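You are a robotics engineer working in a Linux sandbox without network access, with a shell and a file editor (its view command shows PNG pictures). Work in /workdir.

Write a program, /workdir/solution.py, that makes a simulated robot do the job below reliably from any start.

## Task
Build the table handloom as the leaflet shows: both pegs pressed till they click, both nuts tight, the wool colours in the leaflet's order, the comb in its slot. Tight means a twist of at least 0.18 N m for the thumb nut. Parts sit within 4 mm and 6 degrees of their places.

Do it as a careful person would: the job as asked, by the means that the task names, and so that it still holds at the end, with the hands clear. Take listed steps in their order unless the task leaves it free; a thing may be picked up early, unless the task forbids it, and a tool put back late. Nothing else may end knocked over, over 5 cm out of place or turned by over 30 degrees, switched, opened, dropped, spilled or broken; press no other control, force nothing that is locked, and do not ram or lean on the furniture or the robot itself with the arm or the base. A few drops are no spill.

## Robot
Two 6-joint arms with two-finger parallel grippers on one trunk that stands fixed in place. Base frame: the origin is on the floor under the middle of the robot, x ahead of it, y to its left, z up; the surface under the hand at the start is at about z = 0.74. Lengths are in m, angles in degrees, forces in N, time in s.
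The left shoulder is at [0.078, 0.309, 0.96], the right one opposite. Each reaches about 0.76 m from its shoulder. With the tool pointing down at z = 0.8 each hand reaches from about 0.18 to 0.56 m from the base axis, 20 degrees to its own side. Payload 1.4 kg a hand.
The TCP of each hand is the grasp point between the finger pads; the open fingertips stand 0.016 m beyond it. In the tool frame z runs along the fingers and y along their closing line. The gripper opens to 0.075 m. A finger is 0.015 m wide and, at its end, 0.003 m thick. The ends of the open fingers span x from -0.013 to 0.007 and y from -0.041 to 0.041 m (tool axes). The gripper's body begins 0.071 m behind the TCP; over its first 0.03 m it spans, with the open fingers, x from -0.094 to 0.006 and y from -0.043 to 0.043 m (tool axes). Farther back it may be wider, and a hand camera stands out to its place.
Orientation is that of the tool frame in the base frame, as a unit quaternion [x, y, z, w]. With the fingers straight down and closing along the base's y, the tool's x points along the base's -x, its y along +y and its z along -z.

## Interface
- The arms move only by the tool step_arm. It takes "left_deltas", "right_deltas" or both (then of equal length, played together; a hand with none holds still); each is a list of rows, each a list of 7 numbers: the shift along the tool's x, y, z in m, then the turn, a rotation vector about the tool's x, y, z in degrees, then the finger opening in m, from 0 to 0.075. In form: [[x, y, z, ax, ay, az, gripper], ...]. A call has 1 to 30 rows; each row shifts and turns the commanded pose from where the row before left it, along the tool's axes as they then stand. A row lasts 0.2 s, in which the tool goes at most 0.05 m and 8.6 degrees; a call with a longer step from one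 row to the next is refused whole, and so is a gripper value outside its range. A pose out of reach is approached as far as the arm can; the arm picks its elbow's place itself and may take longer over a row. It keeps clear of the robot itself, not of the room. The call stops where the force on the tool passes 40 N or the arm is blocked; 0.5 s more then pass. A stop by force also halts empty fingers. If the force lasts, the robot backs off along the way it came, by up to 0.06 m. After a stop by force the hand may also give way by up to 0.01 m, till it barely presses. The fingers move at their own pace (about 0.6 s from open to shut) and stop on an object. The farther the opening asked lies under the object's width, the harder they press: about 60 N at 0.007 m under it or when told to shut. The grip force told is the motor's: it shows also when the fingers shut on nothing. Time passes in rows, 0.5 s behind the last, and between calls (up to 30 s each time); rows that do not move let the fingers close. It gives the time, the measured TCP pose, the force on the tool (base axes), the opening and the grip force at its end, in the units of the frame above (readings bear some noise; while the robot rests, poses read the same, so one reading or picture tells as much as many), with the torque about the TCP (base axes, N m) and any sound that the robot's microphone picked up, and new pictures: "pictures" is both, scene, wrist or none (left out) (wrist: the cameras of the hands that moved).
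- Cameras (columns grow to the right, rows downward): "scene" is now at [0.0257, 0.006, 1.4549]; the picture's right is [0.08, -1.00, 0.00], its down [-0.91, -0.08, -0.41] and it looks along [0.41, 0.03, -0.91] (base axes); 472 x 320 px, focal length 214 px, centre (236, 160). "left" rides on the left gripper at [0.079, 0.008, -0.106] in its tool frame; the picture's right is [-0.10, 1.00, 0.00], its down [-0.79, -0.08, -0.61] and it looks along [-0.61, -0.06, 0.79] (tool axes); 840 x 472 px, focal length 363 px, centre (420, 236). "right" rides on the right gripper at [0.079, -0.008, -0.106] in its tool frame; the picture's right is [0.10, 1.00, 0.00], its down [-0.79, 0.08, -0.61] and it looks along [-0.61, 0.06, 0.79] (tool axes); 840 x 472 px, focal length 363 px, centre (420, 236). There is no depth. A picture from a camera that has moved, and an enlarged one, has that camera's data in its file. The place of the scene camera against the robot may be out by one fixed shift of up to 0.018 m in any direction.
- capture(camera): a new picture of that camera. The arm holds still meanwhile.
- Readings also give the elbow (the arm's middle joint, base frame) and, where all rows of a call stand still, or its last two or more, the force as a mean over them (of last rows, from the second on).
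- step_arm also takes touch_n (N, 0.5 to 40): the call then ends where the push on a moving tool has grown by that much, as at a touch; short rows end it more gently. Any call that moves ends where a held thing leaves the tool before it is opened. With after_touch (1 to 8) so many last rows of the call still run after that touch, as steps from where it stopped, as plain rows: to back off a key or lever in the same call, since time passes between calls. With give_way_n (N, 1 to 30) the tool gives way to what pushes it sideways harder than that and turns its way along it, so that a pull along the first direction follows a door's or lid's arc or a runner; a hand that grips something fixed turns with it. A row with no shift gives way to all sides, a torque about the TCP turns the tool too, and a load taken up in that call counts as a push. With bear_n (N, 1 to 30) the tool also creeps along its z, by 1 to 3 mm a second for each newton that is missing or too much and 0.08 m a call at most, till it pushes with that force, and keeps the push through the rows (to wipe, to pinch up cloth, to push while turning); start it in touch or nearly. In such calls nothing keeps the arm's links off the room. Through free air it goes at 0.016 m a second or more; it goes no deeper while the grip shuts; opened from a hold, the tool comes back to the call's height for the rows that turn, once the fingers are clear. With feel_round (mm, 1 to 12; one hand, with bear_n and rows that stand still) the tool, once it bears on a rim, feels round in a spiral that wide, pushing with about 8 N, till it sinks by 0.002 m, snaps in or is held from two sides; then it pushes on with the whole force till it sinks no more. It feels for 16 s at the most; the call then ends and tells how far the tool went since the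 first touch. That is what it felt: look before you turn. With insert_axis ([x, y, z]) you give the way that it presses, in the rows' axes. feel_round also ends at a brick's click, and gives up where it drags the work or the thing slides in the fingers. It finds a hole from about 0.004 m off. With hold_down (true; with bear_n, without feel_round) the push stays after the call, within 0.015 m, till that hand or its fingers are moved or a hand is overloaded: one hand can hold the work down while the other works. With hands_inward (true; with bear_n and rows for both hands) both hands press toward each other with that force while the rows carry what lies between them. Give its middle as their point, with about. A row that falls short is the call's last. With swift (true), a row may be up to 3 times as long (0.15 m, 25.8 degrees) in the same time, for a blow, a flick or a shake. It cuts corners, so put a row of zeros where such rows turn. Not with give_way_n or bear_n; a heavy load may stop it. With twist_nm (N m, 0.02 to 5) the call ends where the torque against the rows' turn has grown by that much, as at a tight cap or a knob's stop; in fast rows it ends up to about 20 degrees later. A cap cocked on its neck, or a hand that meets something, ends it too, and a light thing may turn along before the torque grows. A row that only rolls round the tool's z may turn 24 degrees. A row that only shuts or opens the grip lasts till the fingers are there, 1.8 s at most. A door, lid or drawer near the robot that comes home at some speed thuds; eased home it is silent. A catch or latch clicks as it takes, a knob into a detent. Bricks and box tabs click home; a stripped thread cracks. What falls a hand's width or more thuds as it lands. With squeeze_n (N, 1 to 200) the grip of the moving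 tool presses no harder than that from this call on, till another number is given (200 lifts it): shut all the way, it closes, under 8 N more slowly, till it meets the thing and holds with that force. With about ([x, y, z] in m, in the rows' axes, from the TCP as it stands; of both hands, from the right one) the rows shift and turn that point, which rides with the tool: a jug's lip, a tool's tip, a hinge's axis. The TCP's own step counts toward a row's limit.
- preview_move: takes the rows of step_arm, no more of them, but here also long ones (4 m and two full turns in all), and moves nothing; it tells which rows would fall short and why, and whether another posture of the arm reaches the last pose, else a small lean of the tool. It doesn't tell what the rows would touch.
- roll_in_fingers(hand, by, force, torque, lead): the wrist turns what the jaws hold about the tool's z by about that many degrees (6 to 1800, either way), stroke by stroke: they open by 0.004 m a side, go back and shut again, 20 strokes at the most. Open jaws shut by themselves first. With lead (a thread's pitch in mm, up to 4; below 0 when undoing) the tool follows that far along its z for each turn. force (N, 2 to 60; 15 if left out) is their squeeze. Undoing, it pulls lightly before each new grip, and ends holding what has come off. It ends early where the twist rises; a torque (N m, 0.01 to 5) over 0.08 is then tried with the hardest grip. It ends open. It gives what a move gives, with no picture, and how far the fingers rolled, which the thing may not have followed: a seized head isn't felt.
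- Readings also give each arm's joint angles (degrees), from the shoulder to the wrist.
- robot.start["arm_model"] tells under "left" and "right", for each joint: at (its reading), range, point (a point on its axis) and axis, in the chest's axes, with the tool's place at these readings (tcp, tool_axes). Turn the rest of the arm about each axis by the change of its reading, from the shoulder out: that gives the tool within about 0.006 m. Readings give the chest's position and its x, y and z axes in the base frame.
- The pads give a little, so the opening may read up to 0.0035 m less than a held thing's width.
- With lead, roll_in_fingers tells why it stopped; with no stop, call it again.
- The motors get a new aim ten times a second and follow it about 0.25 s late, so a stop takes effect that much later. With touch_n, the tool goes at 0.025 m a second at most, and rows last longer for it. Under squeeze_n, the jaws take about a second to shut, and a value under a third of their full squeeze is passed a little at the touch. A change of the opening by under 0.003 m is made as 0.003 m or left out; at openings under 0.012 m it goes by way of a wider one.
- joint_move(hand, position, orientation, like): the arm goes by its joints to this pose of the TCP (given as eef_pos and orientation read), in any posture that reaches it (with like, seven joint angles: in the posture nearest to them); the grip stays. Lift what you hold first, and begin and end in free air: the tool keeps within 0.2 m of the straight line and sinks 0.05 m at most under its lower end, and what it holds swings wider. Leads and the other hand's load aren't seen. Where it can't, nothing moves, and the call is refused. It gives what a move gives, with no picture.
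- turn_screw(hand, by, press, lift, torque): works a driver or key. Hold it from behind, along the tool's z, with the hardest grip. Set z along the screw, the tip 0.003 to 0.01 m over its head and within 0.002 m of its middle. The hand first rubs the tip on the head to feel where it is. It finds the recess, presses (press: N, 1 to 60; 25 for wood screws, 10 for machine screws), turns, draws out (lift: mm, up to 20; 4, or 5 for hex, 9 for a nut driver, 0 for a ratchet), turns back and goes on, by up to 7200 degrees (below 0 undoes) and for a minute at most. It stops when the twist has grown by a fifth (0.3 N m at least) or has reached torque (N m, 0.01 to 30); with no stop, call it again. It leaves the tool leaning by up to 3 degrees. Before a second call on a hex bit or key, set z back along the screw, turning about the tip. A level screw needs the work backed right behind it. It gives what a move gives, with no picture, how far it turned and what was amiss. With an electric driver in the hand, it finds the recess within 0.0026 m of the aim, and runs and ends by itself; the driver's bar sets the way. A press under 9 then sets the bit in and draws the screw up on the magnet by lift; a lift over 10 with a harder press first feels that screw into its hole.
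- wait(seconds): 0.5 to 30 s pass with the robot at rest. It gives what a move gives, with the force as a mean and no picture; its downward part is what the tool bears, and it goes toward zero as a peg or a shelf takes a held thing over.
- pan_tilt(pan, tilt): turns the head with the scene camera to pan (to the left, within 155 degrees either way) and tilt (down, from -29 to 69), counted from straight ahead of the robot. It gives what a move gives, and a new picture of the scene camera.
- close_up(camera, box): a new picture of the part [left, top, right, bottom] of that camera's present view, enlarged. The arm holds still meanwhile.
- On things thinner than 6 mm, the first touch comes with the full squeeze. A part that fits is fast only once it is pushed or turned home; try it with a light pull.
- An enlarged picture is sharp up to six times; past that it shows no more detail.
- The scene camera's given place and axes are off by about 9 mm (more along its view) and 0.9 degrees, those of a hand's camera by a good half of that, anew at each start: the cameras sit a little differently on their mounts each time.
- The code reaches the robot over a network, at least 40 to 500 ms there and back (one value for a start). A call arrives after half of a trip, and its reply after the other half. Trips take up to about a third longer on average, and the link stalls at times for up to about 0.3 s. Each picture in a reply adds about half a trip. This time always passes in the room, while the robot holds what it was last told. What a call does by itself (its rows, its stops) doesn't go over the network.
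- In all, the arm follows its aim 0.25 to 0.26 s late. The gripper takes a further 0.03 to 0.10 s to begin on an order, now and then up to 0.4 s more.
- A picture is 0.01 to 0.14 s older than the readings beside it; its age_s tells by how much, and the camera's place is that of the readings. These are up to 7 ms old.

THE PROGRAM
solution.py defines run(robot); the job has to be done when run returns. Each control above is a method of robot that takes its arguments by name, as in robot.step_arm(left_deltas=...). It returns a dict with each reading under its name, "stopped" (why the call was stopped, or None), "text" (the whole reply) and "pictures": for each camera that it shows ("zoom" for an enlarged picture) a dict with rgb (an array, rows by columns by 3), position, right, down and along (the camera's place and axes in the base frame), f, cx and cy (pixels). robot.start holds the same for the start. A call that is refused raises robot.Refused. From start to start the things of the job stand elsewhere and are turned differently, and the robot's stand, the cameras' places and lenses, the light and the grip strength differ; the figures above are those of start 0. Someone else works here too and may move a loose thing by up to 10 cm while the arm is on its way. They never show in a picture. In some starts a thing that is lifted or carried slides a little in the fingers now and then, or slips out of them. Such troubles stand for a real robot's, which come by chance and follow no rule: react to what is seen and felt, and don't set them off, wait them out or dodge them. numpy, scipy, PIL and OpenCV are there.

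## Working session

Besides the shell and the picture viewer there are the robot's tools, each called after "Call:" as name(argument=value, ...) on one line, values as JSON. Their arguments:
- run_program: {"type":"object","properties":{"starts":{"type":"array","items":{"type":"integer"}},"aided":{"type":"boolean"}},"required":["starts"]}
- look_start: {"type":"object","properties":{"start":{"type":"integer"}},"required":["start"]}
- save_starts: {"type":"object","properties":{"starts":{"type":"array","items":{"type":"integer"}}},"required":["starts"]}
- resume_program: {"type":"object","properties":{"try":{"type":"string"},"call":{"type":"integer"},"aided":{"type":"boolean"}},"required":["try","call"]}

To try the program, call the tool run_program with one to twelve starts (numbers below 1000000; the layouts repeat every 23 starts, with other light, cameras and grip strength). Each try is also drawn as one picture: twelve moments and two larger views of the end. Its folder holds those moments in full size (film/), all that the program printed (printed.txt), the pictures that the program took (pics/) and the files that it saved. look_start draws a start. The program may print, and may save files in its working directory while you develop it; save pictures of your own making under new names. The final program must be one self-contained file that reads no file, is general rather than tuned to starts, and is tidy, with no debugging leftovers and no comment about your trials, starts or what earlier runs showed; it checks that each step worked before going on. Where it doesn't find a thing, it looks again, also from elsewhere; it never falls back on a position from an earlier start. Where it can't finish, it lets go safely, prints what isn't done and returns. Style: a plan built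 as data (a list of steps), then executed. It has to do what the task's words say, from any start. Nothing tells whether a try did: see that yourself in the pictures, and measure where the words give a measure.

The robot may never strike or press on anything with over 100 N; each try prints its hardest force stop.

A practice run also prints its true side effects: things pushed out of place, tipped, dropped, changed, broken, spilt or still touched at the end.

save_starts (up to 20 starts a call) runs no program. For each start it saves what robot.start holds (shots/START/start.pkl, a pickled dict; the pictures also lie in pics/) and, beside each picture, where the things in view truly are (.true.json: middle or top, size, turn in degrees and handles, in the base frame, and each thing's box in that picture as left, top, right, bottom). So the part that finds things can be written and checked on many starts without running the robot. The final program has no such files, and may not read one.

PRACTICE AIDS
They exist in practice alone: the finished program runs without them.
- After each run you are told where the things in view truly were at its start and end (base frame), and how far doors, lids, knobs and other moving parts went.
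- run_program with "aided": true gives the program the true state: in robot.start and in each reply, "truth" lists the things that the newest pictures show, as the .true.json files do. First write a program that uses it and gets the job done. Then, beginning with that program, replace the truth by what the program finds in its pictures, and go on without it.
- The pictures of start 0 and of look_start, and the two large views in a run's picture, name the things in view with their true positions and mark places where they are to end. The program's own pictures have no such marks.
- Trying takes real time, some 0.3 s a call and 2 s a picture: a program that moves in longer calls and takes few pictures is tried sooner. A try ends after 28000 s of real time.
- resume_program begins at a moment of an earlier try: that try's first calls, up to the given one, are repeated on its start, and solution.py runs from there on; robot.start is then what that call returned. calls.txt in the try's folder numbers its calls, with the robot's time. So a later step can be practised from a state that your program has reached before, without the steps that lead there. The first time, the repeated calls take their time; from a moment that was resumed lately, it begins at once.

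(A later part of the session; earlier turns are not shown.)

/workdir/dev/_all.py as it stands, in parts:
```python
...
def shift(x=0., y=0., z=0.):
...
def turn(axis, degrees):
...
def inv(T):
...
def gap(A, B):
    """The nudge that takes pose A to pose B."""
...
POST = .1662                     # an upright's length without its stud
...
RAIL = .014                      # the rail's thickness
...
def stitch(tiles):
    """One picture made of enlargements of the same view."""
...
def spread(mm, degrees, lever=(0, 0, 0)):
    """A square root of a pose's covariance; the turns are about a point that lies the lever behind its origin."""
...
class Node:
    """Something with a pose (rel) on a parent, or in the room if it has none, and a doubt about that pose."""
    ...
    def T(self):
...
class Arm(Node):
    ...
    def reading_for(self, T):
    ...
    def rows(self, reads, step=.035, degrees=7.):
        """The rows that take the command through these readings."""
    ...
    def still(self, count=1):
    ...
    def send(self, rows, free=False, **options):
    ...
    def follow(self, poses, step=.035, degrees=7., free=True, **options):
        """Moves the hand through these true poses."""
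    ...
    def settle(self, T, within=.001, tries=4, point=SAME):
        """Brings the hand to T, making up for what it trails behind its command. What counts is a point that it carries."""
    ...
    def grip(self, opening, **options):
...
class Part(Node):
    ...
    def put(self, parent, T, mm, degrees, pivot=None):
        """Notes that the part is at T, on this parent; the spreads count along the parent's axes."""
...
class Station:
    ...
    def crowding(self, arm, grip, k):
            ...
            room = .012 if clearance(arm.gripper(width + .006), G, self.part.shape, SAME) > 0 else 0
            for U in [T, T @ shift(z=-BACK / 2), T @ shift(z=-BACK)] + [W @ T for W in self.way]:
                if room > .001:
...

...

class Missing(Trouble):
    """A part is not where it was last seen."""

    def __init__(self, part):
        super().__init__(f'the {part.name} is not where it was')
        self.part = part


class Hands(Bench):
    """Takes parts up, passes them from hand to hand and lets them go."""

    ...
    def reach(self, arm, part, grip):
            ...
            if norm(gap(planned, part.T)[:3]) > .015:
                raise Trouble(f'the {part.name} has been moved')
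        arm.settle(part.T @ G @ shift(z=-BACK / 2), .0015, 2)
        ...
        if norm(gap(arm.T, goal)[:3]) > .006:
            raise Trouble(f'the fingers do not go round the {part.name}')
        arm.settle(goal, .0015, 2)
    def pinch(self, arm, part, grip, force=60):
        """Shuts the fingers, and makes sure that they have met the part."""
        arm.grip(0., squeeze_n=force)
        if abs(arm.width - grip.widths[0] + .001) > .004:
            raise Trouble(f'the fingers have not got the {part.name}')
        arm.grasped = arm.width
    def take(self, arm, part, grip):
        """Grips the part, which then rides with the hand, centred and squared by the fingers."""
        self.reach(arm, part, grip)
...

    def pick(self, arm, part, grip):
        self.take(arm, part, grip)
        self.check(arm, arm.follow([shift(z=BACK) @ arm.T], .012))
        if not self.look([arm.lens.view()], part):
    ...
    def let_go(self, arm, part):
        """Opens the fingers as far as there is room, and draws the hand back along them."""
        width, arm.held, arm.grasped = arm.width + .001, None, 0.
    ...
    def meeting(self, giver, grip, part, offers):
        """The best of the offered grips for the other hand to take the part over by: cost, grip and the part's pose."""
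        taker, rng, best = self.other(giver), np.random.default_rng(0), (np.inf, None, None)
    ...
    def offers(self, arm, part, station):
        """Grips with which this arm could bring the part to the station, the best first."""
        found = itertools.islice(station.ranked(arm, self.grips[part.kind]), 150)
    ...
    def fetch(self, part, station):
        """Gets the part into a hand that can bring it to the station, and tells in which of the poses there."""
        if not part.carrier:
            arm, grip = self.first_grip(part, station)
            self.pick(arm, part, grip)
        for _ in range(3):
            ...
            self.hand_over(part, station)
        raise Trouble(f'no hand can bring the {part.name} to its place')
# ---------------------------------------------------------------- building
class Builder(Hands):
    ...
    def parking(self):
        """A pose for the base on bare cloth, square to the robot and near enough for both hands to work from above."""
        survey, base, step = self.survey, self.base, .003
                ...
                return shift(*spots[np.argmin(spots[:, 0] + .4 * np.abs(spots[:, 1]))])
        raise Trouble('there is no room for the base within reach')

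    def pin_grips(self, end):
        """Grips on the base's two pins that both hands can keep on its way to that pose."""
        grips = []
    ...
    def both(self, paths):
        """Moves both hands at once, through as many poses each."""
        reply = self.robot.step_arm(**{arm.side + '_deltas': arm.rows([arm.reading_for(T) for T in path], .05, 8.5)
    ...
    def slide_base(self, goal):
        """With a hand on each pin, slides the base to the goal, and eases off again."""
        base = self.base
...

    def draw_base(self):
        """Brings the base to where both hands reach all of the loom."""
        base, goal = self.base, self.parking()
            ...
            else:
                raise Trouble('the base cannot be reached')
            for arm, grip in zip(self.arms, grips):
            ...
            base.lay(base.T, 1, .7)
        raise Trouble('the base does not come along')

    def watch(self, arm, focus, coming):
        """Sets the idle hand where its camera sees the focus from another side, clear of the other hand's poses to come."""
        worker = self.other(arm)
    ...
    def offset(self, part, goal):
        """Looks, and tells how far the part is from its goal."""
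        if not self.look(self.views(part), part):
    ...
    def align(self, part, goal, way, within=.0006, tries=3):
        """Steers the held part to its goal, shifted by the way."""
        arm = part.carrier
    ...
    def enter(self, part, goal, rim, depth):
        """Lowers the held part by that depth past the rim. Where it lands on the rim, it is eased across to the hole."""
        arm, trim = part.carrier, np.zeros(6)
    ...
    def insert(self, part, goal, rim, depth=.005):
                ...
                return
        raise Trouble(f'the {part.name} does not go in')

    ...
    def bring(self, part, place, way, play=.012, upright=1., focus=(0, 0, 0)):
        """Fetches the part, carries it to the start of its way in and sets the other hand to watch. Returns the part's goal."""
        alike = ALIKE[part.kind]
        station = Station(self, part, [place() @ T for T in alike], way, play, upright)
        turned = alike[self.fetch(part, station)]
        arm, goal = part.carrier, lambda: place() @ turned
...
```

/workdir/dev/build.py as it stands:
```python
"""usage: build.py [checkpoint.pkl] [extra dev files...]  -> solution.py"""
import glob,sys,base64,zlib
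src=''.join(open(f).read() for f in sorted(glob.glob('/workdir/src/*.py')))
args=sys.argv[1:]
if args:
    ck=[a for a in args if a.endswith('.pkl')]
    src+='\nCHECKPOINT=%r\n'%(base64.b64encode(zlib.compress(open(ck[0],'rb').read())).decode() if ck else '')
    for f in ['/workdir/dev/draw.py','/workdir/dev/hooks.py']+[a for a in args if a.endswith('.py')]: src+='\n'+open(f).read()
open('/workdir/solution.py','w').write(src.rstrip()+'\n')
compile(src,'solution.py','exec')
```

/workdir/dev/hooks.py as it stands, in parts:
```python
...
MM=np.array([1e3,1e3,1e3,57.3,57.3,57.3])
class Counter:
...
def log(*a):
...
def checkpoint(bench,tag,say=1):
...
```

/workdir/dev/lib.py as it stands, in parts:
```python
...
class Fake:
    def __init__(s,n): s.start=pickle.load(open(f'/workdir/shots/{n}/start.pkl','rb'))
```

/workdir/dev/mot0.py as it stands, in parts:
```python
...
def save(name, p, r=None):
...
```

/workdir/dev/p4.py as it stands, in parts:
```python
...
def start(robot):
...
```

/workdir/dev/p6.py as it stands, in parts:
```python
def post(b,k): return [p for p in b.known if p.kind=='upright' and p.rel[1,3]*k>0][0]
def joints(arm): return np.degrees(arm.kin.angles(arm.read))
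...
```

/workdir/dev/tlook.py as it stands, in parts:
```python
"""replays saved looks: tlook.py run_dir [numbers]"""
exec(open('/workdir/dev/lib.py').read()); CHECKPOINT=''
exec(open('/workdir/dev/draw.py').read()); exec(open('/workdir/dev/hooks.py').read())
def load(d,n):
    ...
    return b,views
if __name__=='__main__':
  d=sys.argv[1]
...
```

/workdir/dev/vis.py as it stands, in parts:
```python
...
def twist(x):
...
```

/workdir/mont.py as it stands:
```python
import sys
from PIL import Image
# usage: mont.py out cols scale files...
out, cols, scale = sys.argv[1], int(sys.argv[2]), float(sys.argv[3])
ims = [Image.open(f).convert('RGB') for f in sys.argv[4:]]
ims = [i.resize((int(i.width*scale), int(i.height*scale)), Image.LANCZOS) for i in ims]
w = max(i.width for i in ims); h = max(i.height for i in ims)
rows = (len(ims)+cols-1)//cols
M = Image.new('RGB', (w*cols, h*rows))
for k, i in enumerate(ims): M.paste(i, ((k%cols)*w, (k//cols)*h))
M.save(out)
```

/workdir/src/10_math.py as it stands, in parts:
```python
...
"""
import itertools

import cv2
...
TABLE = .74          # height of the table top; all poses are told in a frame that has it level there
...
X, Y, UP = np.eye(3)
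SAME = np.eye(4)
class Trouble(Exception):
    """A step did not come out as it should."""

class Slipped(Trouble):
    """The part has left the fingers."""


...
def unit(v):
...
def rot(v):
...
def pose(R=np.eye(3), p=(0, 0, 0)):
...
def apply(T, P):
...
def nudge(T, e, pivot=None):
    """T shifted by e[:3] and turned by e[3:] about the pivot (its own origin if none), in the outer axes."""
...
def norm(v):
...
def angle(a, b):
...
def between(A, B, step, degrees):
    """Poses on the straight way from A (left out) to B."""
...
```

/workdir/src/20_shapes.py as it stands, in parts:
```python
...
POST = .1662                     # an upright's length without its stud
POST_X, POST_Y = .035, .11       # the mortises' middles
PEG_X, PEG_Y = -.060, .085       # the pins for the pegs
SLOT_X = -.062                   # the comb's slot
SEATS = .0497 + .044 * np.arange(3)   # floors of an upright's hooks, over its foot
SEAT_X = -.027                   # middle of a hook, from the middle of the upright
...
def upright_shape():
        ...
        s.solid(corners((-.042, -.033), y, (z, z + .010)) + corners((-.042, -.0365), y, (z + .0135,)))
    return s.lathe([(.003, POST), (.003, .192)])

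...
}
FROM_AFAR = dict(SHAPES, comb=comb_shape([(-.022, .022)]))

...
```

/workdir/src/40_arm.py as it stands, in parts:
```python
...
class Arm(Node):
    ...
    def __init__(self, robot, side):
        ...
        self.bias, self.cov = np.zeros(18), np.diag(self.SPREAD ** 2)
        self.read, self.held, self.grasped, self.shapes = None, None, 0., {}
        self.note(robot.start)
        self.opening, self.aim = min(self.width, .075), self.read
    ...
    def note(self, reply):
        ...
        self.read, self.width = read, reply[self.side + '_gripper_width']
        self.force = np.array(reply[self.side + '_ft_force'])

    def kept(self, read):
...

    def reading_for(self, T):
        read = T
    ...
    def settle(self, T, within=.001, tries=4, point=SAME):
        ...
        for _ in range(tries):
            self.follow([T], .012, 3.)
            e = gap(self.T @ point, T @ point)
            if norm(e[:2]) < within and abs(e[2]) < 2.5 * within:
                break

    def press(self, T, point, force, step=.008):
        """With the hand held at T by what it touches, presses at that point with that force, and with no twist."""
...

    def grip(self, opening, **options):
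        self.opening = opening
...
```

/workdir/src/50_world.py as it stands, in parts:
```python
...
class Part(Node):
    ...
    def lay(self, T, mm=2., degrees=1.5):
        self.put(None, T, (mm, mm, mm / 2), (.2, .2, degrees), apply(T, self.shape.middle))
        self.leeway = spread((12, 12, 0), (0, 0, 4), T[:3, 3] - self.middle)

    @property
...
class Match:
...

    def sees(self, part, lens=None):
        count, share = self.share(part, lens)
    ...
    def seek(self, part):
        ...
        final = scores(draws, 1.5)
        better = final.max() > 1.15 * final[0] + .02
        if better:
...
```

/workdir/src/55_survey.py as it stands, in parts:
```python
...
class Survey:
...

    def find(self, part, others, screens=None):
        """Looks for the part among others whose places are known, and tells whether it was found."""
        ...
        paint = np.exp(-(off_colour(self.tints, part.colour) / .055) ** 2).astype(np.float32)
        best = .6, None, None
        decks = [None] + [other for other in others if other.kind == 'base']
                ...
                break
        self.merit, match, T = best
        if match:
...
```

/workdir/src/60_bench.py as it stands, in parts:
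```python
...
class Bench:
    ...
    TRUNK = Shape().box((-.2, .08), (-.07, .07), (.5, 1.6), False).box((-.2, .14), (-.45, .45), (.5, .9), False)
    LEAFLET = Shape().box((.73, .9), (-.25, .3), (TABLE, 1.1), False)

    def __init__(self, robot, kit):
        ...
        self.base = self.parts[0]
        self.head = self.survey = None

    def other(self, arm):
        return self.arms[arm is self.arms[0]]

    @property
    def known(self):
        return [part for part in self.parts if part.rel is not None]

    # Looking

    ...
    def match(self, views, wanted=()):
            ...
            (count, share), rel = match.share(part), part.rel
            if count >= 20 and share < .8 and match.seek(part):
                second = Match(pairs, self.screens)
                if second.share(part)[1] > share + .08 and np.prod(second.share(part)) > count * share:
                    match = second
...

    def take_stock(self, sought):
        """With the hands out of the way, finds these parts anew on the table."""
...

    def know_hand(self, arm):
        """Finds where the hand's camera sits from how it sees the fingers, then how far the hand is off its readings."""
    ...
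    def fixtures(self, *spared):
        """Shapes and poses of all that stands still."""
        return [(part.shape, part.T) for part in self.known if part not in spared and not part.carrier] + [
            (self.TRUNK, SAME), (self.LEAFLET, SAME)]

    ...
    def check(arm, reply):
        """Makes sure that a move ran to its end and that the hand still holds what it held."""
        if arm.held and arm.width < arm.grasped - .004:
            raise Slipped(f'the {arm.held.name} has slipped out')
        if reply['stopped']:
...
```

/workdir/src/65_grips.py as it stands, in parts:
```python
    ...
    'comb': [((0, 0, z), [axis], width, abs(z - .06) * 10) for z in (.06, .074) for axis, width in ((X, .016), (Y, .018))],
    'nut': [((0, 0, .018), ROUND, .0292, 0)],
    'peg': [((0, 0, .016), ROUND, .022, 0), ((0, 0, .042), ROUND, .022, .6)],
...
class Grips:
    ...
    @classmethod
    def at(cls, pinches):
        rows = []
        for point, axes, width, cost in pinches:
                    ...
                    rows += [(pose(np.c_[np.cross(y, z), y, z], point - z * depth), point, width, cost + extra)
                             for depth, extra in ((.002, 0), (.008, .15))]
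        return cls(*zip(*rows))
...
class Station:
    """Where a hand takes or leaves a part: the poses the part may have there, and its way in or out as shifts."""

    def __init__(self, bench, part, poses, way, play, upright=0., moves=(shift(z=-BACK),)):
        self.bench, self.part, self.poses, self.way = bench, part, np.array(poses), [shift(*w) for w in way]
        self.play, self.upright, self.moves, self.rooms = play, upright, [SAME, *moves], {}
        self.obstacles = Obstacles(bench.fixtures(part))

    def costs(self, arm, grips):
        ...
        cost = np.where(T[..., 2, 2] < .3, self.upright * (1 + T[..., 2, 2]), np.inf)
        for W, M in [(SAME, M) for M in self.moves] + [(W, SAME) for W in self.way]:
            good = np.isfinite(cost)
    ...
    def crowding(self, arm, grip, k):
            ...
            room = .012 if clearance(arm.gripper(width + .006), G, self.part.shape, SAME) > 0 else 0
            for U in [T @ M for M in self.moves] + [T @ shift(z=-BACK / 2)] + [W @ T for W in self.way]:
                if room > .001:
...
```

```bash
cd /workdir && W=1000 ./lg 024 | grep -v span | sed -E 's/\[.left., .right., .scene.\]/3/; s/ [lrs]:(beam|heddle|base)=[0-9/.]+//g' | head -90
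```

```text
[590] look 590 ['left'] OK | l:nut=82/0.98
[592] look 592 ['left'] OK | l:nut=84/1.00
[598] look 598 ['left'] OK | l:nut=59/1.00
[601] [-20.7  21.2  78.6  77.2   0.5 -94. ] [-0.3 -0.2 26.1]
[604] look 604 3 OK | l:nut=59/0.98 r:nut=73/0.74 s:nut=30/0.93
[609] look 609 3 OK | l:nut=59/0.98 r:nut=73/0.78 s:nut=30/0.93
[613] look 613 3 OK | l:nut=59/0.98 r:nut=73/0.75 s:upright=102/0.66 s:nut=30/0.93
[613] aligned [-0.5 -0.4  0.2  0.2  0.1 -0.1]
[613] === checkpoint nutheld real 147s cpu 5s
[618] look 618 3 OK | l:nut=59/0.98 r:nut=64/0.83 s:nut=31/0.94
[618]       lower [-0.  -0.1  6.  -0.4  0.1 -0.1] 1 [ 0.3 -0.3  1.8]
[619] [ 0.3  0.   6.3 -0.6  0.1 -0.1]
[623] look 623 3 OK | l:nut=59/0.98 r:nut=67/0.76 s:nut=28/1.00
[623] 30 [ -0.3  -0.1   5.9  -0.4   0.4 -28.8] [-0.9  0.3  2.4] [-0.02, 0.02, 0.04] [-20.5  25.9  77.8  72.7  -0.7 -64. ]
[627] look 627 3 OK | l:nut=59/0.98 r:nut=44/0.68
[627] 60 [ -0.4   0.2   5.9  -0.1   0.2 -60. ] [-1.3  0.1  4. ] [0.04, 0.0, 0.02] [-22.4  29.1  72.9  73.5  -1.2 -35. ]
[631] look 631 3 OK | l:nut=59/0.97 r:nut=32/0.56 s:nut=42/1.00
[631] 90 [ -0.6   0.5   6.    0.6  -1.2 -90. ] [-0.1  0.   5.6] [0.08, 0.06, 0.03] [-25.1  30.1  71.2  73.4  -1.8  -7.9]
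[635] look 635 3 OK | l:nut=59/0.97 r:nut=34/0.62 s:nut=41/1.00
[635] pull [ -0.5   0.3   5.8   0.8  -1.4 -90.2] [-0.3  0.3 -2.7]
[639] look 639 3 OK | l:nut=59/0.97 r:nut=33/0.67 s:nut=43/1.00
[639] back [ -0.6   0.4   6.1   0.7  -1.1 -90.2] [ 0.3 -0.9  1.1]
[639] === checkpoint nutstarted real 188s cpu 14s
[646] look 646 3 OK | l:nut=84/0.99 r:nut=95/0.89 s:nut=52/0.98
[646] open [ -0.2   0.1   5.6   1.   -0.6 -90.3] [-0.5 -1.4  2.6 -0.3  0.  -0.1] [-19.1  19.9  86.7  69.3  -2.3 -92.2]
[647]   call 647 roll_in_fingers {'hand': 'left', 'by': 720, 'force': 15, 'torque': 0.25, 'lead': 1.0} | fingers rolled: 676.0 / strokes: 5
[647] clock: 1020.0 / left_eef_pos: [0.3983, 0.1244, 0.9458] / left_orientation: [0.882, 0.47, 0.012, 0.042] / left_ft_force: [-1.0, -0.5, -0.6] / left_mean force: [-0.52, 0.16, 0.12] / left_torque: [0.0, 0.01, 0.02] / left_gripper_width: 0.0751 / left_grasp_force: 0.1 / left_joint angles: [33.6, 19.3, 0.0, 89.7, 66.1, 88.8, -90.2] / left_elbow: [0.1492, 0.2409, 1.2091] / right_eef_pos: [0.3613, -0.0434, 1.0444] / right_orientation: [-0.531, 0.681, 0.332, 0.381] / right_ft_force: [0.6, 0.5, -1.0] / right_mean force: [-0.09, 0.05, -0.18] / right_torque: [-0.03, 0.0, 0.01] / right_gripper_width: 0.0751 / right_grasp_force: 0.0 / right_joint angles: [25.7, -3.2, 0.0, 108.9, 27.7, 45.6, -30.2] / right_elbow: [0.0651, -0.2979, 1.2241] / chest position: [-0.0001, -0.0002, 0.96] / chest axes: [[1.0, 0.0, 0.0], [0.0, 1.0, 0.0], [0.0, 0.0, 1.0]] / head pan, tilt: [0.1, 57.9] / fingers rolled: 676.0 / s
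[650] look 650 3 OK | l:nut=83/0.99 r:nut=94/0.91 s:upright=52/0.67
[650] rolled [ -0.1  -0.1   3.9   1.3  -0.2 -90.4] [ -3.3  -2.9  -7.7  -2.8   2.8 163.2] [-33.6  19.3  89.8  66.1  -1.1  90.3] 0.0751
[651]   call 651 roll_in_fingers {'hand': 'left', 'by': 720, 'force': 15, 'torque': 0.25, 'lead': 1.0} | fingers rolled: 261.0 / strokes: 4
[654] look 654 3 OK | l:nut=84/0.96 s:nut=48/0.98
[654] rolled [ -0.1  -0.2   2.4   1.8   1.7 -90.2] [   7.1    2.4   -9.3    3.3   -2.5 -112.5] [-27.5  31.   72.5  71.2  -0.2  12.2] 0.0748
[655]   call 655 roll_in_fingers {'hand': 'left', 'by': 720, 'force': 15, 'torque': 0.25, 'lead': 1.0} | fingers rolled: 493.0 / strokes: 5
[658] look 658 3 OK | l:nut=84/0.98 r:nut=92/0.88
[658] rolled [ -0.2  -0.1   2.    0.8   0.6 -89.9] [  1.1  -4.7  -2.9  -2.6   3.1 159.9] [-33.2  19.9  87.9  67.4  -1.9  93.9] 0.0748
```

```bash
cd /workdir && cat > dev/p7.py <<'EOF'
def run(robot):
  try:
    b=start(robot); p=[p for p in b.known if p.carrier][0]; arm=p.carrier; u=post(b,1)
    seat=lambda:u.T@shift(z=POST+RAIL)
    R=inv(seat())@arm.T; yaw=np.degrees(np.arctan2(R[1,0],R[0,0]))+100
    hand=lambda a,h:seat()@shift(z=h+.021)@turn('z',yaw-a)@turn('x',180)
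    p.put(u,p.T,(.3,.3,1.5),.4); arm.held=None; arm.grasped=0; arm.grip(.039)
    h=.0058
    for i in range(30):
        arm.follow([hand(a,h) for a in range(96,-1,-8)],.02,8.4,free=False); arm.settle(hand(0,h),.001,2)
        if i%4==0:
            e=b.offset(p,seat); log(i,'h %.1f'%(h*1e3),e[:3]*1000,gap(hand(0,h),arm.T)*MM,joints(arm)); arm.settle(hand(0,h),.001,2)
        arm.opening=0.; before=arm.T
        r=arm.send(arm.still(2)+arm.rows([arm.reading_for(hand(a,h-a/360e3)) for a in range(8,97,8)],.02,8.4)+arm.still(1),squeeze_n=20,twist_nm=.15)
        done=np.degrees(-gap(before,arm.T)[5]); h=max(0,h-done/360e3)
        log('stroke',i,'%.0f'%done,r[arm.side+'_torque'],arm.force,gap(hand(done,h),arm.T)*MM,r['stopped'])
        if r['stopped']: break
        arm.opening=.039; arm.send(arm.still(1))
    checkpoint(b,'snug')
    arm.grip(.039); arm.follow([hand(a,h) for a in range(int(done),-1,-8)],.02,8.4,free=False); arm.settle(hand(0,h),.001,2)
    log(b.offset(p,seat)*MM); arm.settle(hand(0,h),.001,2)
    before=arm.T; r=arm.grip(0.,squeeze_n=60); log(r[arm.side+'_torque'],arm.width)
    for a in range(3,61,3):
        r=arm.send(arm.rows([arm.reading_for(hand(a,h))],.02,1.5)+arm.still(2)); t=r[arm.side+'_torque']
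        log('cmd',a,'turned %.1f'%np.degrees(-gap(before,arm.T)[5]),t,arm.force,'%.1f'%(arm.width*1e3))
        if abs(t[2])>1.0: break
    arm.grip(.045); log(b.offset(p,seat)*MM)
  except Exception:
    log(traceback.format_exc()); print(traceback.format_exc()[-100:])
EOF
python dev/build.py runs/024_start0/ck_639_nutstarted.pkl dev/p4.py dev/p5.py dev/p6.py dev/p7.py
```

```text
(no output)
```

Call:
resume_program(try="024_start0", call=639, aided=true)

```text
start 0: the program ran to its end; ended at 1216 s after 153 calls; force stops 0; side effects: none; picture: runs/025_start0/film.png
truly, at the start (base frame, m): loom base middle [0.548, 0.055, 0.767], turned -99.0 degrees; warp beam middle [0.501, -0.165, 0.757], turned -1.0 degrees; red heddle rod middle [0.501, -0.212, 0.754], turned -1.0 degrees; warp beam middle [0.5, -0.258, 0.757], turned -1.0 degrees; loom upright middle [0.547, 0.465, 0.754], turned -93.0 degrees; loom upright middle [0.537, 0.377, 0.754], turned -93.0 degrees; bobbin rail middle [0.489, 0.286, 0.766], turned -7.0 degrees; red wool bobbin middle [0.604, -0.314, 0.764], turned -91.0 degrees; blue wool bobbin middle [0.444, -0.311, 0.764], turned -91.0 degrees; cream wool bobbin middle [0.523, -0.373, 0.764], turned -91.0 degrees; green wool bobbin middle [0.603, -0.374, 0.764], turned -91.0 degrees; yellow wool bobbin middle [0.443, -0.372, 0.764], turned -91.0 degrees; black wool bobbin middle [0.524, -0.312, 0.764], turned -91.0 degrees; small beating comb middle [0.371, 0.392, 0.755], turned 173.0 degrees; warping peg middle [0.364, -0.31, 0.77], turned -91.0 degrees; thumb nut middle [0.369, 0.496, 0.755], turned -97.0 degrees
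truly, at the end (base frame, m): loom base middle [0.368, 0.021, 0.767], turned -92.0 degrees; warp beam middle [0.376, 0.02, 0.889], turned 88.0 degrees; red heddle rod middle [0.375, 0.02, 0.845], turned 88.0 degrees; warp beam middle [0.376, 0.019, 0.801], turned 88.0 degrees; loom upright middle [0.385, -0.09, 0.843], turned -92.0 degrees; loom upright middle [0.393, 0.13, 0.843], turned -93.0 degrees; bobbin rail middle [0.402, 0.021, 0.932], turned -92.0 degrees; red wool bobbin middle [0.604, -0.314, 0.764], turned -91.0 degrees; blue wool bobbin middle [0.444, -0.311, 0.764], turned -91.0 degrees; cream wool bobbin middle [0.523, -0.373, 0.764], turned -91.0 degrees; green wool bobbin middle [0.603, -0.374, 0.764], turned -91.0 degrees; yellow wool bobbin middle [0.443, -0.372, 0.764], turned -91.0 degrees; small beating comb middle [0.371, 0.392, 0.755], turned 173.0 degrees; warping peg middle [0.305, -0.062, 0.801], turned 73.0 degrees; thumb nut middle [0.406, 0.13, 0.935], turned -80.0 degrees; warping peg middle [0.311, 0.108, 0.8], turned 147.0 degrees
```

```bash
cd /workdir && W=200 ./lg 025 | grep -v -e span -e ' look ' | head -90; grep -E 'heard|stopped' runs/025_start0/log.txt | cut -c1-300
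```

```text
[646] 0 h 5.8 [-0.3  0.2  5.6] [ 0.8  3.5  2.  -0.6  0.4  0.5] [ -19.1   18.3   88.9   69.    -2.3 -102.2]
[649] stroke 0 95 [-0.01, 0.0, 0.04] [-0.8 -0.5 -0.1] [-0.5  1.  -0.6 -0.  -0.  -0.2] None
[653] stroke 1 95 [0.0, -0.03, 0.04] [0.6 0.3 0. ] [ 0.9  1.1 -1.1  0.  -0.1 -0.2] None
[657] stroke 2 95 [0.02, 0.03, -0.02] [ 1.3 -0.4 -0.9] [-0.1 -0.3  1.3 -0.1 -0.3 -0.2] None
[661] stroke 3 96 [0.0, 0.03, 0.0] [-0.7  0.3  0.3] [-0.6  0.6  1.6 -0.2 -0.3  0.1] None
[667] 4 h 4.7 [-0.2  0.1  4.6] [ 0.2 -0.1  1.2  0.1  0.2 -0.3] [ -19.8   18.7   88.7   68.8   -1.6 -102.2]
[670] stroke 4 96 [0.07, 0.03, 0.04] [-1.1  0.7 -0.7] [-0.1  0.5  0.1 -0.2 -0.1  0.1] None
[674] stroke 5 95 [0.06, -0.06, 0.09] [-2.1  0.9  0. ] [ 0.5  1.5 -0.9 -0.1 -0.2 -0.3] None
[678] stroke 6 95 [0.02, 0.02, 0.02] [ 0.8 -0.3  0.6] [ 0.   0.4  1.  -0.1 -0.2 -0.1] None
[682] stroke 7 95 [0.02, 0.03, 0.03] [ 0.3  0.5 -0.8] [ 0.4  0.1  2.1 -0.1 -0.2  0. ] None
[688] 8 h 3.7 [-0.1  0.   3.6] [-0.9 -0.1  1.6  0.2 -0.2 -0.1] [ -19.9   18.6   89.    68.5   -1.4 -102.1]
[690] stroke 8 95 [0.02, 0.02, 0.05] [-2.   0.8 -0.4] [-1.   0.2  0.9 -0.1  0.1  0.2] None
[694] stroke 9 96 [0.01, -0.04, 0.01] [ 0.7  0.3 -0.2] [ 0.3 -0.  -0.4 -0.  -0.2  0.2] None
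[699] stroke 10 96 [0.02, 0.02, 0.03] [-0.9  0.2  0.1] [ 0.3 -0.2  1.1 -0.4 -0.3  0.1] None
[704] stroke 11 95 [0.02, 0.02, 0.04] [ 0.  -0.2  0.5] [-0.6  0.8  0.8  0.   0.2 -0.1] None
[710] 12 h 2.6 [-0.1 -0.   2.6] [ 0.6  0.1  2.   0.3  0.1 -0.1] [ -19.8   19.3   88.1   69.1   -1.5 -102. ]
[712] stroke 12 96 [-0.02, 0.06, -0.01] [ 2.2 -1.3 -0.2] [ 0.1  0.4  0.8 -0.3  0.1  0.2] None
[716] stroke 13 95 [-0.02, -0.01, 0.03] [-3.1  2.2 -0.3] [-0.1  0.4  1.  -0.   0.1 -0. ] None
[720] stroke 14 95 [0.0, 0.0, -0.01] [-2.1 -0.6  0.1] [ 0.3  0.5  1.3 -0.4 -0.1  0.1] None
[725] stroke 15 96 [0.02, -0.01, 0.09] [ 0.9 -1.3 -0.5] [ 0.8 -0.6  2.1 -0.2 -0.2  0.2] None
[732] 16 h 1.6 [-0.  -0.1  1.6] [-1.2 -0.5  2.5  0.2 -0.1  0.1] [ -19.9   19.2   88.5   68.9   -1.4 -102.2]
[734] stroke 16 95 [0.01, 0.0, 0.0] [-0.4  0.   1.1] [-0.6  0.   1.4 -0.4  0.   0.1] None
[738] stroke 17 95 [0.01, 0.01, 0.03] [-0.5  0.8  0.2] [-0.7  0.3 -0.7 -0.1 -0.1 -0.3] None
[742] stroke 18 95 [0.07, 0.03, 0.05] [-2.9  1.   0.8] [-0.4  1.2  0.8 -0.1 -0.2 -0. ] None
[747] stroke 19 95 [0.0, 0.0, 0.04] [ 0.7 -0.1 -0.4] [ 0.4  0.4  0.8 -0.2  0.1 -0. ] None
[753] 20 h 0.5 [-0.  -0.   0.6] [-0.4 -0.3  1.1  0.2  0.1 -0.1] [ -19.8   19.4   88.7   68.5   -1.5 -101.9]
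[755] stroke 20 95 [0.04, -0.02, 0.02] [-0.9  0.7  0.7] [-0.7  0.5 -0.9 -0.2  0.2  0.1] None
[759] stroke 21 86 [-0.05, -0.04, -0.1] [1.4 0.1 0.9] [-1.3 -0.3  1.  -0.2  0.3  0. ] stopped in row 14 (left hand): the torque grew by the amount asked; the commanded pose is now the measured one
[759] === checkpoint snug real 183s cpu 6s
[765] [ -0.    0.    0.1  -0.3  -0.1 -30.2]
[768] [0.01, -0.01, -0.02] 0.0273
[769] cmd 3 turned 1.5 [-0.03, 0.01, 0.08] [-0.2 -0.6 -0.2] 27.3
[770] cmd 6 turned 4.3 [0.02, 0.03, 0.19] [-0.4  0.2  0. ] 27.3
[771] cmd 9 turned 6.9 [0.0, 0.01, 0.19] [0.1 0.2 0.6] 27.3
[772] cmd 12 turned 9.9 [0.03, 0.01, 0.27] [-0.4 -1.  -0.1] 27.3
[773] cmd 15 turned 12.4 [0.02, 0.05, 0.32] [ 0.1 -0.6  0.7] 27.3
[774] cmd 18 turned 15.1 [-0.05, 0.03, 0.37] [ 1.3 -0.2  0.4] 27.3
[775] cmd 21 turned 17.8 [-0.01, 0.03, 0.35] [-0.1 -1.  -1.3] 27.3
[776] cmd 24 turned 20.5 [0.02, 0.0, 0.48] [-0.8  0.2  0.3] 27.3
[777] cmd 27 turned 22.8 [0.03, 0.03, 0.55] [ 0.  -0.5  0.2] 27.3
[778] cmd 30 turned 25.5 [0.07, 0.03, 0.58] [-1.7 -1.  -0.2] 27.3
[779] cmd 33 turned 27.9 [0.04, 0.03, 0.67] [-1.  -1.  -0.8] 27.3
[780] cmd 36 turned 30.4 [-0.02, -0.01, 0.73] [-1.5 -0.2 -0.5] 27.3
[781] cmd 39 turned 33.7 [0.03, -0.02, 0.7] [ 0.6 -2.  -0.8] 27.5
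[782] cmd 42 turned 37.0 [0.02, 0.03, 0.61] [-0.1 -0.4 -0.5] 27.8
[783] cmd 45 turned 40.7 [0.06, -0.02, 0.53] [-0.2  0.   0.1] 27.8
[784] cmd 48 turned 44.4 [0.0, -0.04, 0.45] [-0.8  1.  -0.2] 27.8
[785] cmd 51 turned 48.0 [0.02, 0.01, 0.32] [-0.8  0.1 -0.2] 27.8
[786] cmd 54 turned 51.6 [0.04, 0.01, 0.24] [-0.9 -0.3  0.3] 27.5
[787] cmd 57 turned 55.5 [-0.01, -0.03, 0.17] [-1.  -0.4  0.1] 27.3
[788] cmd 60 turned 57.6 [-0.04, -0.07, 0.18] [-1.2  0.7 -1.5] 27.0
[792] [ -0.1  -0.   -0.   -0.6   0.1 -30.2]
[759]   call 759 step_arm {'squeeze_n': 20, 'twist_nm': 0.15} | stopped in row 14 (left hand): the torque grew by the amount asked; the commanded pose is now the measured one
[759] stroke 21 86 [-0.05, -0.04, -0.1] [1.4 0.1 0.9] [-1.3 -0.3  1.  -0.2  0.3  0. ] stopped in row 14 (left hand): the torque grew by the amount asked; the commanded pose is now the measured one
```

```bash
cd /workdir && python - <<'EOF'
import json,glob,collections
names=collections.Counter()
for f in glob.glob('shots/*/pics/*.true.json'):
    j=json.load(open(f)); j=j if isinstance(j,list) else j.get('things',j)
    for t in j: names[t['name']]+=1
print(names)
from PIL import Image
for s in range(12):
    im=Image.open(sorted(glob.glob(f'runs/009_start{s}/pics/00[1-9]_scene.png'))[0]).convert('RGB').crop((76,10,396,230)); im.save(f'v/lf{s:02d}.png')
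EOF
python mont.py v/lf.png 4 1.3 v/lf??.png
```

```text
Counter({'warp beam': 72, 'loom upright': 72, 'warping peg': 42, 'loom base': 36, 'red heddle rod': 36, 'bobbin rail': 36, 'red wool bobbin': 36, 'blue wool bobbin': 36, 'cream wool bobbin': 36, 'yellow wool bobbin': 36, 'black wool bobbin': 36, 'small beating comb': 36, 'thumb nut': 36, 'green wool bobbin': 30})
```

View /workdir/v/lf.png

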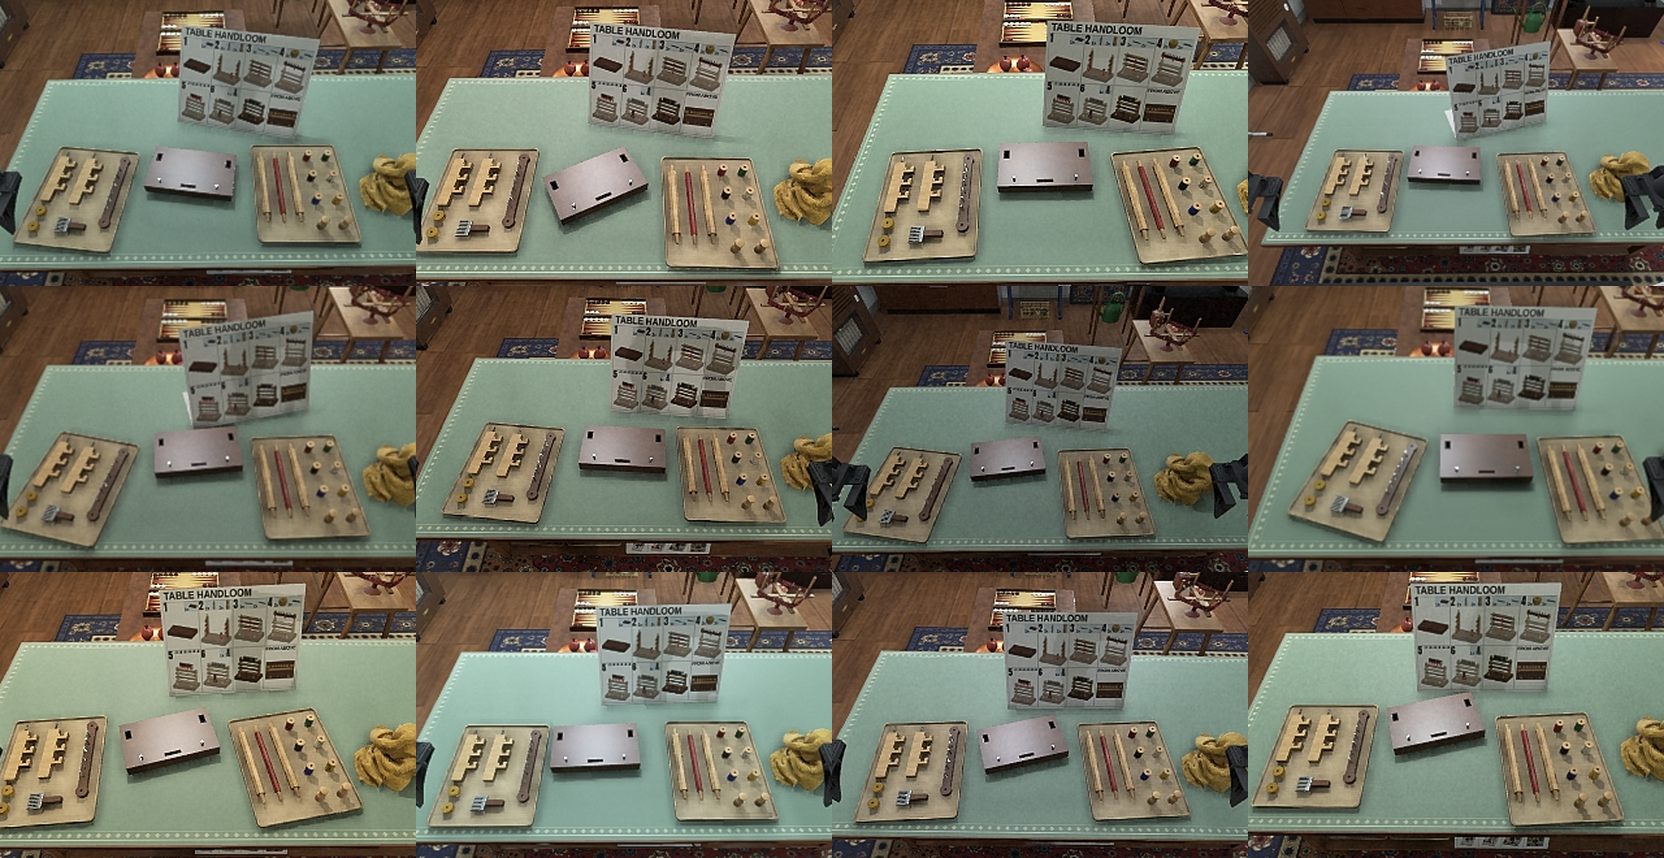

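```bash
cd /workdir && python - <<'EOF'
# ---- grips / stations
s=open('src/65_grips.py').read()
s=s.replace("""    \"\"\"Where a hand takes or leaves a part: the poses the part may have there, and its way in or out as shifts.\"\"\"

    def __init__(self, bench, part, poses, way, play, upright=0., moves=(shift(z=-BACK),)):
        self.bench, self.part, self.poses, self.way = bench, part, np.array(poses), [shift(*w) for w in way]
        self.play, self.upright, self.moves, self.rooms = play, upright, [SAME, *moves], {}
""","""    \"\"\"Where a hand takes or leaves a part: the poses the part may have there, and the moves it makes from there.

    The fingers need that much play round the part, and 'upright' is the cost of a level hand.
    \"\"\"

    def __init__(self, bench, part, poses, way, play, upright=0.):
        self.part, self.poses, self.way, self.play, self.upright = part, np.array(poses), way, play, upright
        self.rooms = {}
""")
s=s.replace("for W, M in [(SAME, M) for M in self.moves] + [(W, SAME) for W in self.way]:","for W, M in [(SAME, SAME), (SAME, shift(z=-BACK))] + [(W, SAME) for W in self.way]:")
s=s.replace("for U in [T @ M for M in self.moves] + [T @ shift(z=-BACK / 2)] + [W @ T for W in self.way]:","for U in [T, T @ shift(z=-BACK / 2), T @ shift(z=-BACK)] + [W @ T for W in self.way]:")
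s=s.replace("'nut': [((0, 0, .018), ROUND, .0292, 0)],","'nut': [((0, 0, .014), ROUND, .0292, 0)],")
s=s.replace("""    def at(cls, pinches):
""","""    def at(cls, pinches, depths=((.002, 0), (.008, .15))):
""").replace("""                             for depth, extra in ((.002, 0), (.008, .15))]""","""                             for depth, extra in depths]""")
open('src/65_grips.py','w').write(s.rstrip()+'\n\n\n')

# ---- arm
s=open('src/40_arm.py').read()
a=s.index("    def press(self, T, point"); b=s.index("    def grip(self")
s=s[:a]+'''    def pressing(self, T, point, force):
        """The command with which the hand, held at T by what it touches, presses at that point with that force and no twist."""
        read = self.reading_for(T)
        q = self.kin.angles(read)
        rest, points, axes = self.kin.chain(q)
        pushed = self.kin.chain(q + np.cross(axes, point - T[:3, 3] + read[:3, 3] - points) @ force / self.STIFFNESS)[0]
        return read if np.isnan(q).any() else nudge(read, gap(rest, pushed))

    def press(self, T, point, force, step=.008):
        return self.send(self.rows([self.pressing(T, point, force)], step, 2.) + self.still(2))

'''+s[b:]
s=s.replace("""        self.force = np.array(reply[self.side + '_ft_force'])
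""","""        self.force, self.torque = (np.array(reply[self.side + key]) for key in ('_ft_force', '_torque'))
""")
open('src/40_arm.py','w').write(s)

# ---- parts
s=open('src/50_world.py').read()
s=s.replace("""        self.leeway = spread((12, 12, 0), (0, 0, 4), T[:3, 3] - self.middle)
""","""        self.leeway = np.c_[spread((12, 12, 0), (0, 0, 4), T[:3, 3] - self.middle), self.lengthwise(.035)]

    def lengthwise(self, size):
        \"\"\"A spread along a rod or the rail: a shift that way hardly shows, except at the ends.\"\"\"
        return np.r_[self.rel[:3, 1] * size * (self.kind in ('beam', 'heddle', 'rail')), 0, 0, 0]

    def lose(self):
        self.parent, self.rel, self.fitted = None, None, False
""")
s=s.replace("""    def sees(self, part, lens=None):""","""    def doubts(self, part):
        return any(p is part and count >= 20 and share < .82 for (_, p), (count, share) in zip(self.pairs, self.quality))

    def sees(self, part, lens=None):""")
s=s.replace("better = final.max() > 1.15 * final[0] + .02","better = final.max() > 1.06 * final[0] + .01")
open('src/50_world.py','w').write(s)

s=open('src/55_survey.py').read()
s=s.replace("self.merit, match, T = best","_, match, T = best")
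s=s.replace("def find(self, part, others, screens=None):","def find(self, part, others, screens=None, least=.6):").replace("best = .6, None, None","best = least, None, None")
open('src/55_survey.py','w').write(s)

# ---- bench
s=open('src/60_bench.py').read()
s=s.replace("LEAFLET = Shape().box((.73, .9), (-.25, .3), (TABLE, 1.1), False)","LEAFLET = Shape().solid(corners((.70, .9), (-.36, .2), (TABLE,)) + corners((.76, .9), (-.36, .2), (1.1,)), False)")
s=s.replace("""        self.head = self.survey = None
""","""        self.head = self.survey = None
        self.furniture = [(self.TRUNK, SAME), (self.LEAFLET, SAME)]
""")
s=s.replace("""        return [part for part in self.parts if part.rel is not None]
""","""        return [part for part in self.parts if all(node.rel is not None for node in part.line())]
""")
s=s.replace("""            if count >= 20 and share < .8 and match.seek(part):
                second = Match(pairs, self.screens)
                if second.share(part)[1] > share + .08 and np.prod(second.share(part)) > count * share:""","""            if match.doubts(part) and match.seek(part):
                second = Match(pairs, self.screens)
                if second.share(part)[1] > share + .05 and np.prod(second.share(part)) > .9 * count * share:""")
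a=s.index("    def take_stock("); b=s.index("    def know_hand(")
s=s[:a]+'''    def take_stock(self):
        """Finds the parts on the table. They set the head's camera right, as they all lie level."""
        for arm in self.arms:
            self.travel(arm, arm.home)
        self.head = Lens(self.robot, 'scene', self.robot.pan_tilt(pan=0, tilt=58)['pictures']['scene'])
        self.survey = Survey(self.head)
        for part in self.parts:
            part.lose()
        for part in self.parts:
            self.survey.find(part, self.known, self.screens)
        if self.base not in self.known:
            raise Trouble('the base is not to be seen')
        self.head.root = spread(5, .4)
        for part in self.known:
            part.put(None, part.T, (20, 20, .5), (.3, .3, 2), part.middle)
        Match([(self.survey.view, part) for part in self.known], None, (6, 4, 3, 2, 2, 2)).accept()
        for part in self.known:
            part.lay(part.T)
        self.head.root = Node.root
        beside = min(part.middle[1] for part in self.known) - .09
        self.furniture[2:] = [(Shape().box((.3, .75), (beside - .3, beside), (TABLE, TABLE + .06), False), SAME)]

    def search(self, wanted):
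        """With the hands out of the way, looks which loose parts have moved and where to; for the wanted one, from all sides."""
        for arm in self.arms:
            self.travel(arm, arm.home)
        self.survey = Survey(self.head)
        match = self.match([self.survey.view])
        for part in self.known:
            count, share = match.share(part)
            if not part.fitted and count >= 40 and share < .55 and part is not self.base:
                part.lose()
        for part in self.parts:
            if part.rel is None:
                self.survey.find(part, self.known, self.screens)
        lookouts = [(arm, hand_pose(yaw * arm.sign, pitch, (x, y * arm.sign, .93))) for arm in self.arms
                    for yaw, pitch, x, y in ((0, 0, .3, .4), (-70, 15, .47, .32))]
        for arm, T in lookouts:
            if wanted is None or wanted.rel is not None:
                break
            self.travel(arm, T)
            self.look([arm.lens.view()])
            Survey(arm.lens, arm.lens.picture()).find(wanted, self.known, self.screens)
            self.travel(arm, arm.home)
        if wanted and wanted.rel is None:
            self.survey.find(wanted, self.known, self.screens, .45)

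'''+s[b:]
s=s.replace("""        return [(part.shape, part.T) for part in self.known if part not in spared and not part.carrier] + [
            (self.TRUNK, SAME), (self.LEAFLET, SAME)]""","""        return [(part.shape, part.T) for part in self.known if part not in spared and not part.carrier] + self.furniture""")
open('src/60_bench.py','w').write(s)
EOF
cat > src/70_hands.py <<'EOF'
# ---------------------------------------------------------------- handling

class Hands(Bench):
    """Takes parts up, passes them from hand to hand and lets them go."""

    PLAY = .02   # how much wider than a part the fingers open to go round it

    def __init__(self, robot, kit):
        super().__init__(robot, kit)
        self.grips = {kind: Grips.at(pinches) for kind, pinches in PINCHES.items()}
        self.doubted = set()

    def reach(self, arm, part, grip):
        """Brings the open fingers round the part, looking on the way whether it and its neighbours are still there."""
        G, other = grip.G[0], self.other(arm)
        arm.opening = min(grip.widths[0] + self.PLAY, .075)
        self.travel(arm, part.T @ G @ shift(z=-BACK))
        planned = part.T
        for back in (BACK, BACK / 2):
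            arm.settle(part.T @ G @ shift(z=-back), .002, 2)
            views = [a.lens.view() for a in ([arm, other] if part.carrier else [arm])]
            match = self.look(views + ([self.head.view(part.points, .05)] if back == BACK else []), part)
            if not match:
                raise Missing(part)
            if norm(gap(planned, part.T)[:3]) > .015:
                raise Trouble(f'the {part.name} has been moved')
            for near in set(self.known) - self.doubted - {part}:
                count, share = match.share(near, arm.lens)
                if not near.fitted and count >= 40 and share < .35:
                    self.doubted.add(near)
                    raise Missing(near)
        arm.settle(part.T @ G @ shift(z=-BACK / 2), .0015, 2)
        goal = part.T @ G
        arm.exit = [goal @ shift(z=-BACK)]
        self.check(arm, arm.follow([goal], .008, 3., free=False))
        if norm(gap(arm.T, goal)[:3]) > .006:
            raise Trouble(f'the fingers do not go round the {part.name}')
        arm.settle(goal, .0015, 2)

    def pinch(self, arm, part, grip, force=60):
        """Shuts the fingers, and makes sure that they have met the part."""
        opening = arm.opening
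        arm.grip(0., squeeze_n=force)
        if abs(arm.width - grip.widths[0] + .001) > .004:
            arm.grip(opening)
            raise Trouble(f'the fingers have not got the {part.name}')
        arm.grasped, arm.exit = arm.width, []

    def take(self, arm, part, grip):
        """Grips the part, which then rides with the hand, centred and squared by the fingers."""
        self.reach(arm, part, grip)
        self.pinch(arm, part, grip)
        rel = inv(arm.T) @ part.T
        point, across = apply(rel, grip.points[0]), rel[:3, :3] @ grip.G[0, :3, 1]
        rel = nudge(rel, np.r_[-point * Y, np.cross(across, Y)], point)
        part.put(arm, arm.T @ rel, (1.5, .4, 1.5), (.8, 2, .8), point * (1, 0, 1))
        part.leeway = np.c_[spread((5, 0, 5), (0, 10, 0), rel[:3, 3] - point * (1, 0, 1)), part.lengthwise(.012)]
        arm.held, part.grip = part, grip

    def pick(self, arm, part, grip):
        self.take(arm, part, grip)
        self.check(arm, arm.follow([shift(z=BACK) @ arm.T], .012))
        if not self.look([arm.lens.view()], part):
            raise Missing(part)

    def let_go(self, arm, part):
        """Opens the fingers as far as there is room, and draws the hand back along them."""
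        width, arm.held, arm.grasped, arm.exit = arm.width + .001, None, 0., []
        other = self.other(arm)
        obstacles, away = Obstacles(self.fixtures(part) + [(other.gripper(), other.T)]), arm.T @ shift(z=-BACK)
        openings = np.minimum(width + np.array([.028, .02, .014, .01, .007]), .075)
        arm.grip(max(openings, key=lambda w: min((w - width) / 2, obstacles.clearance([(arm.gripper(w), T) for T in (arm.T, away)]))))
        self.check(arm, arm.follow([away], .012))

    @staticmethod
    def present_grip(part):
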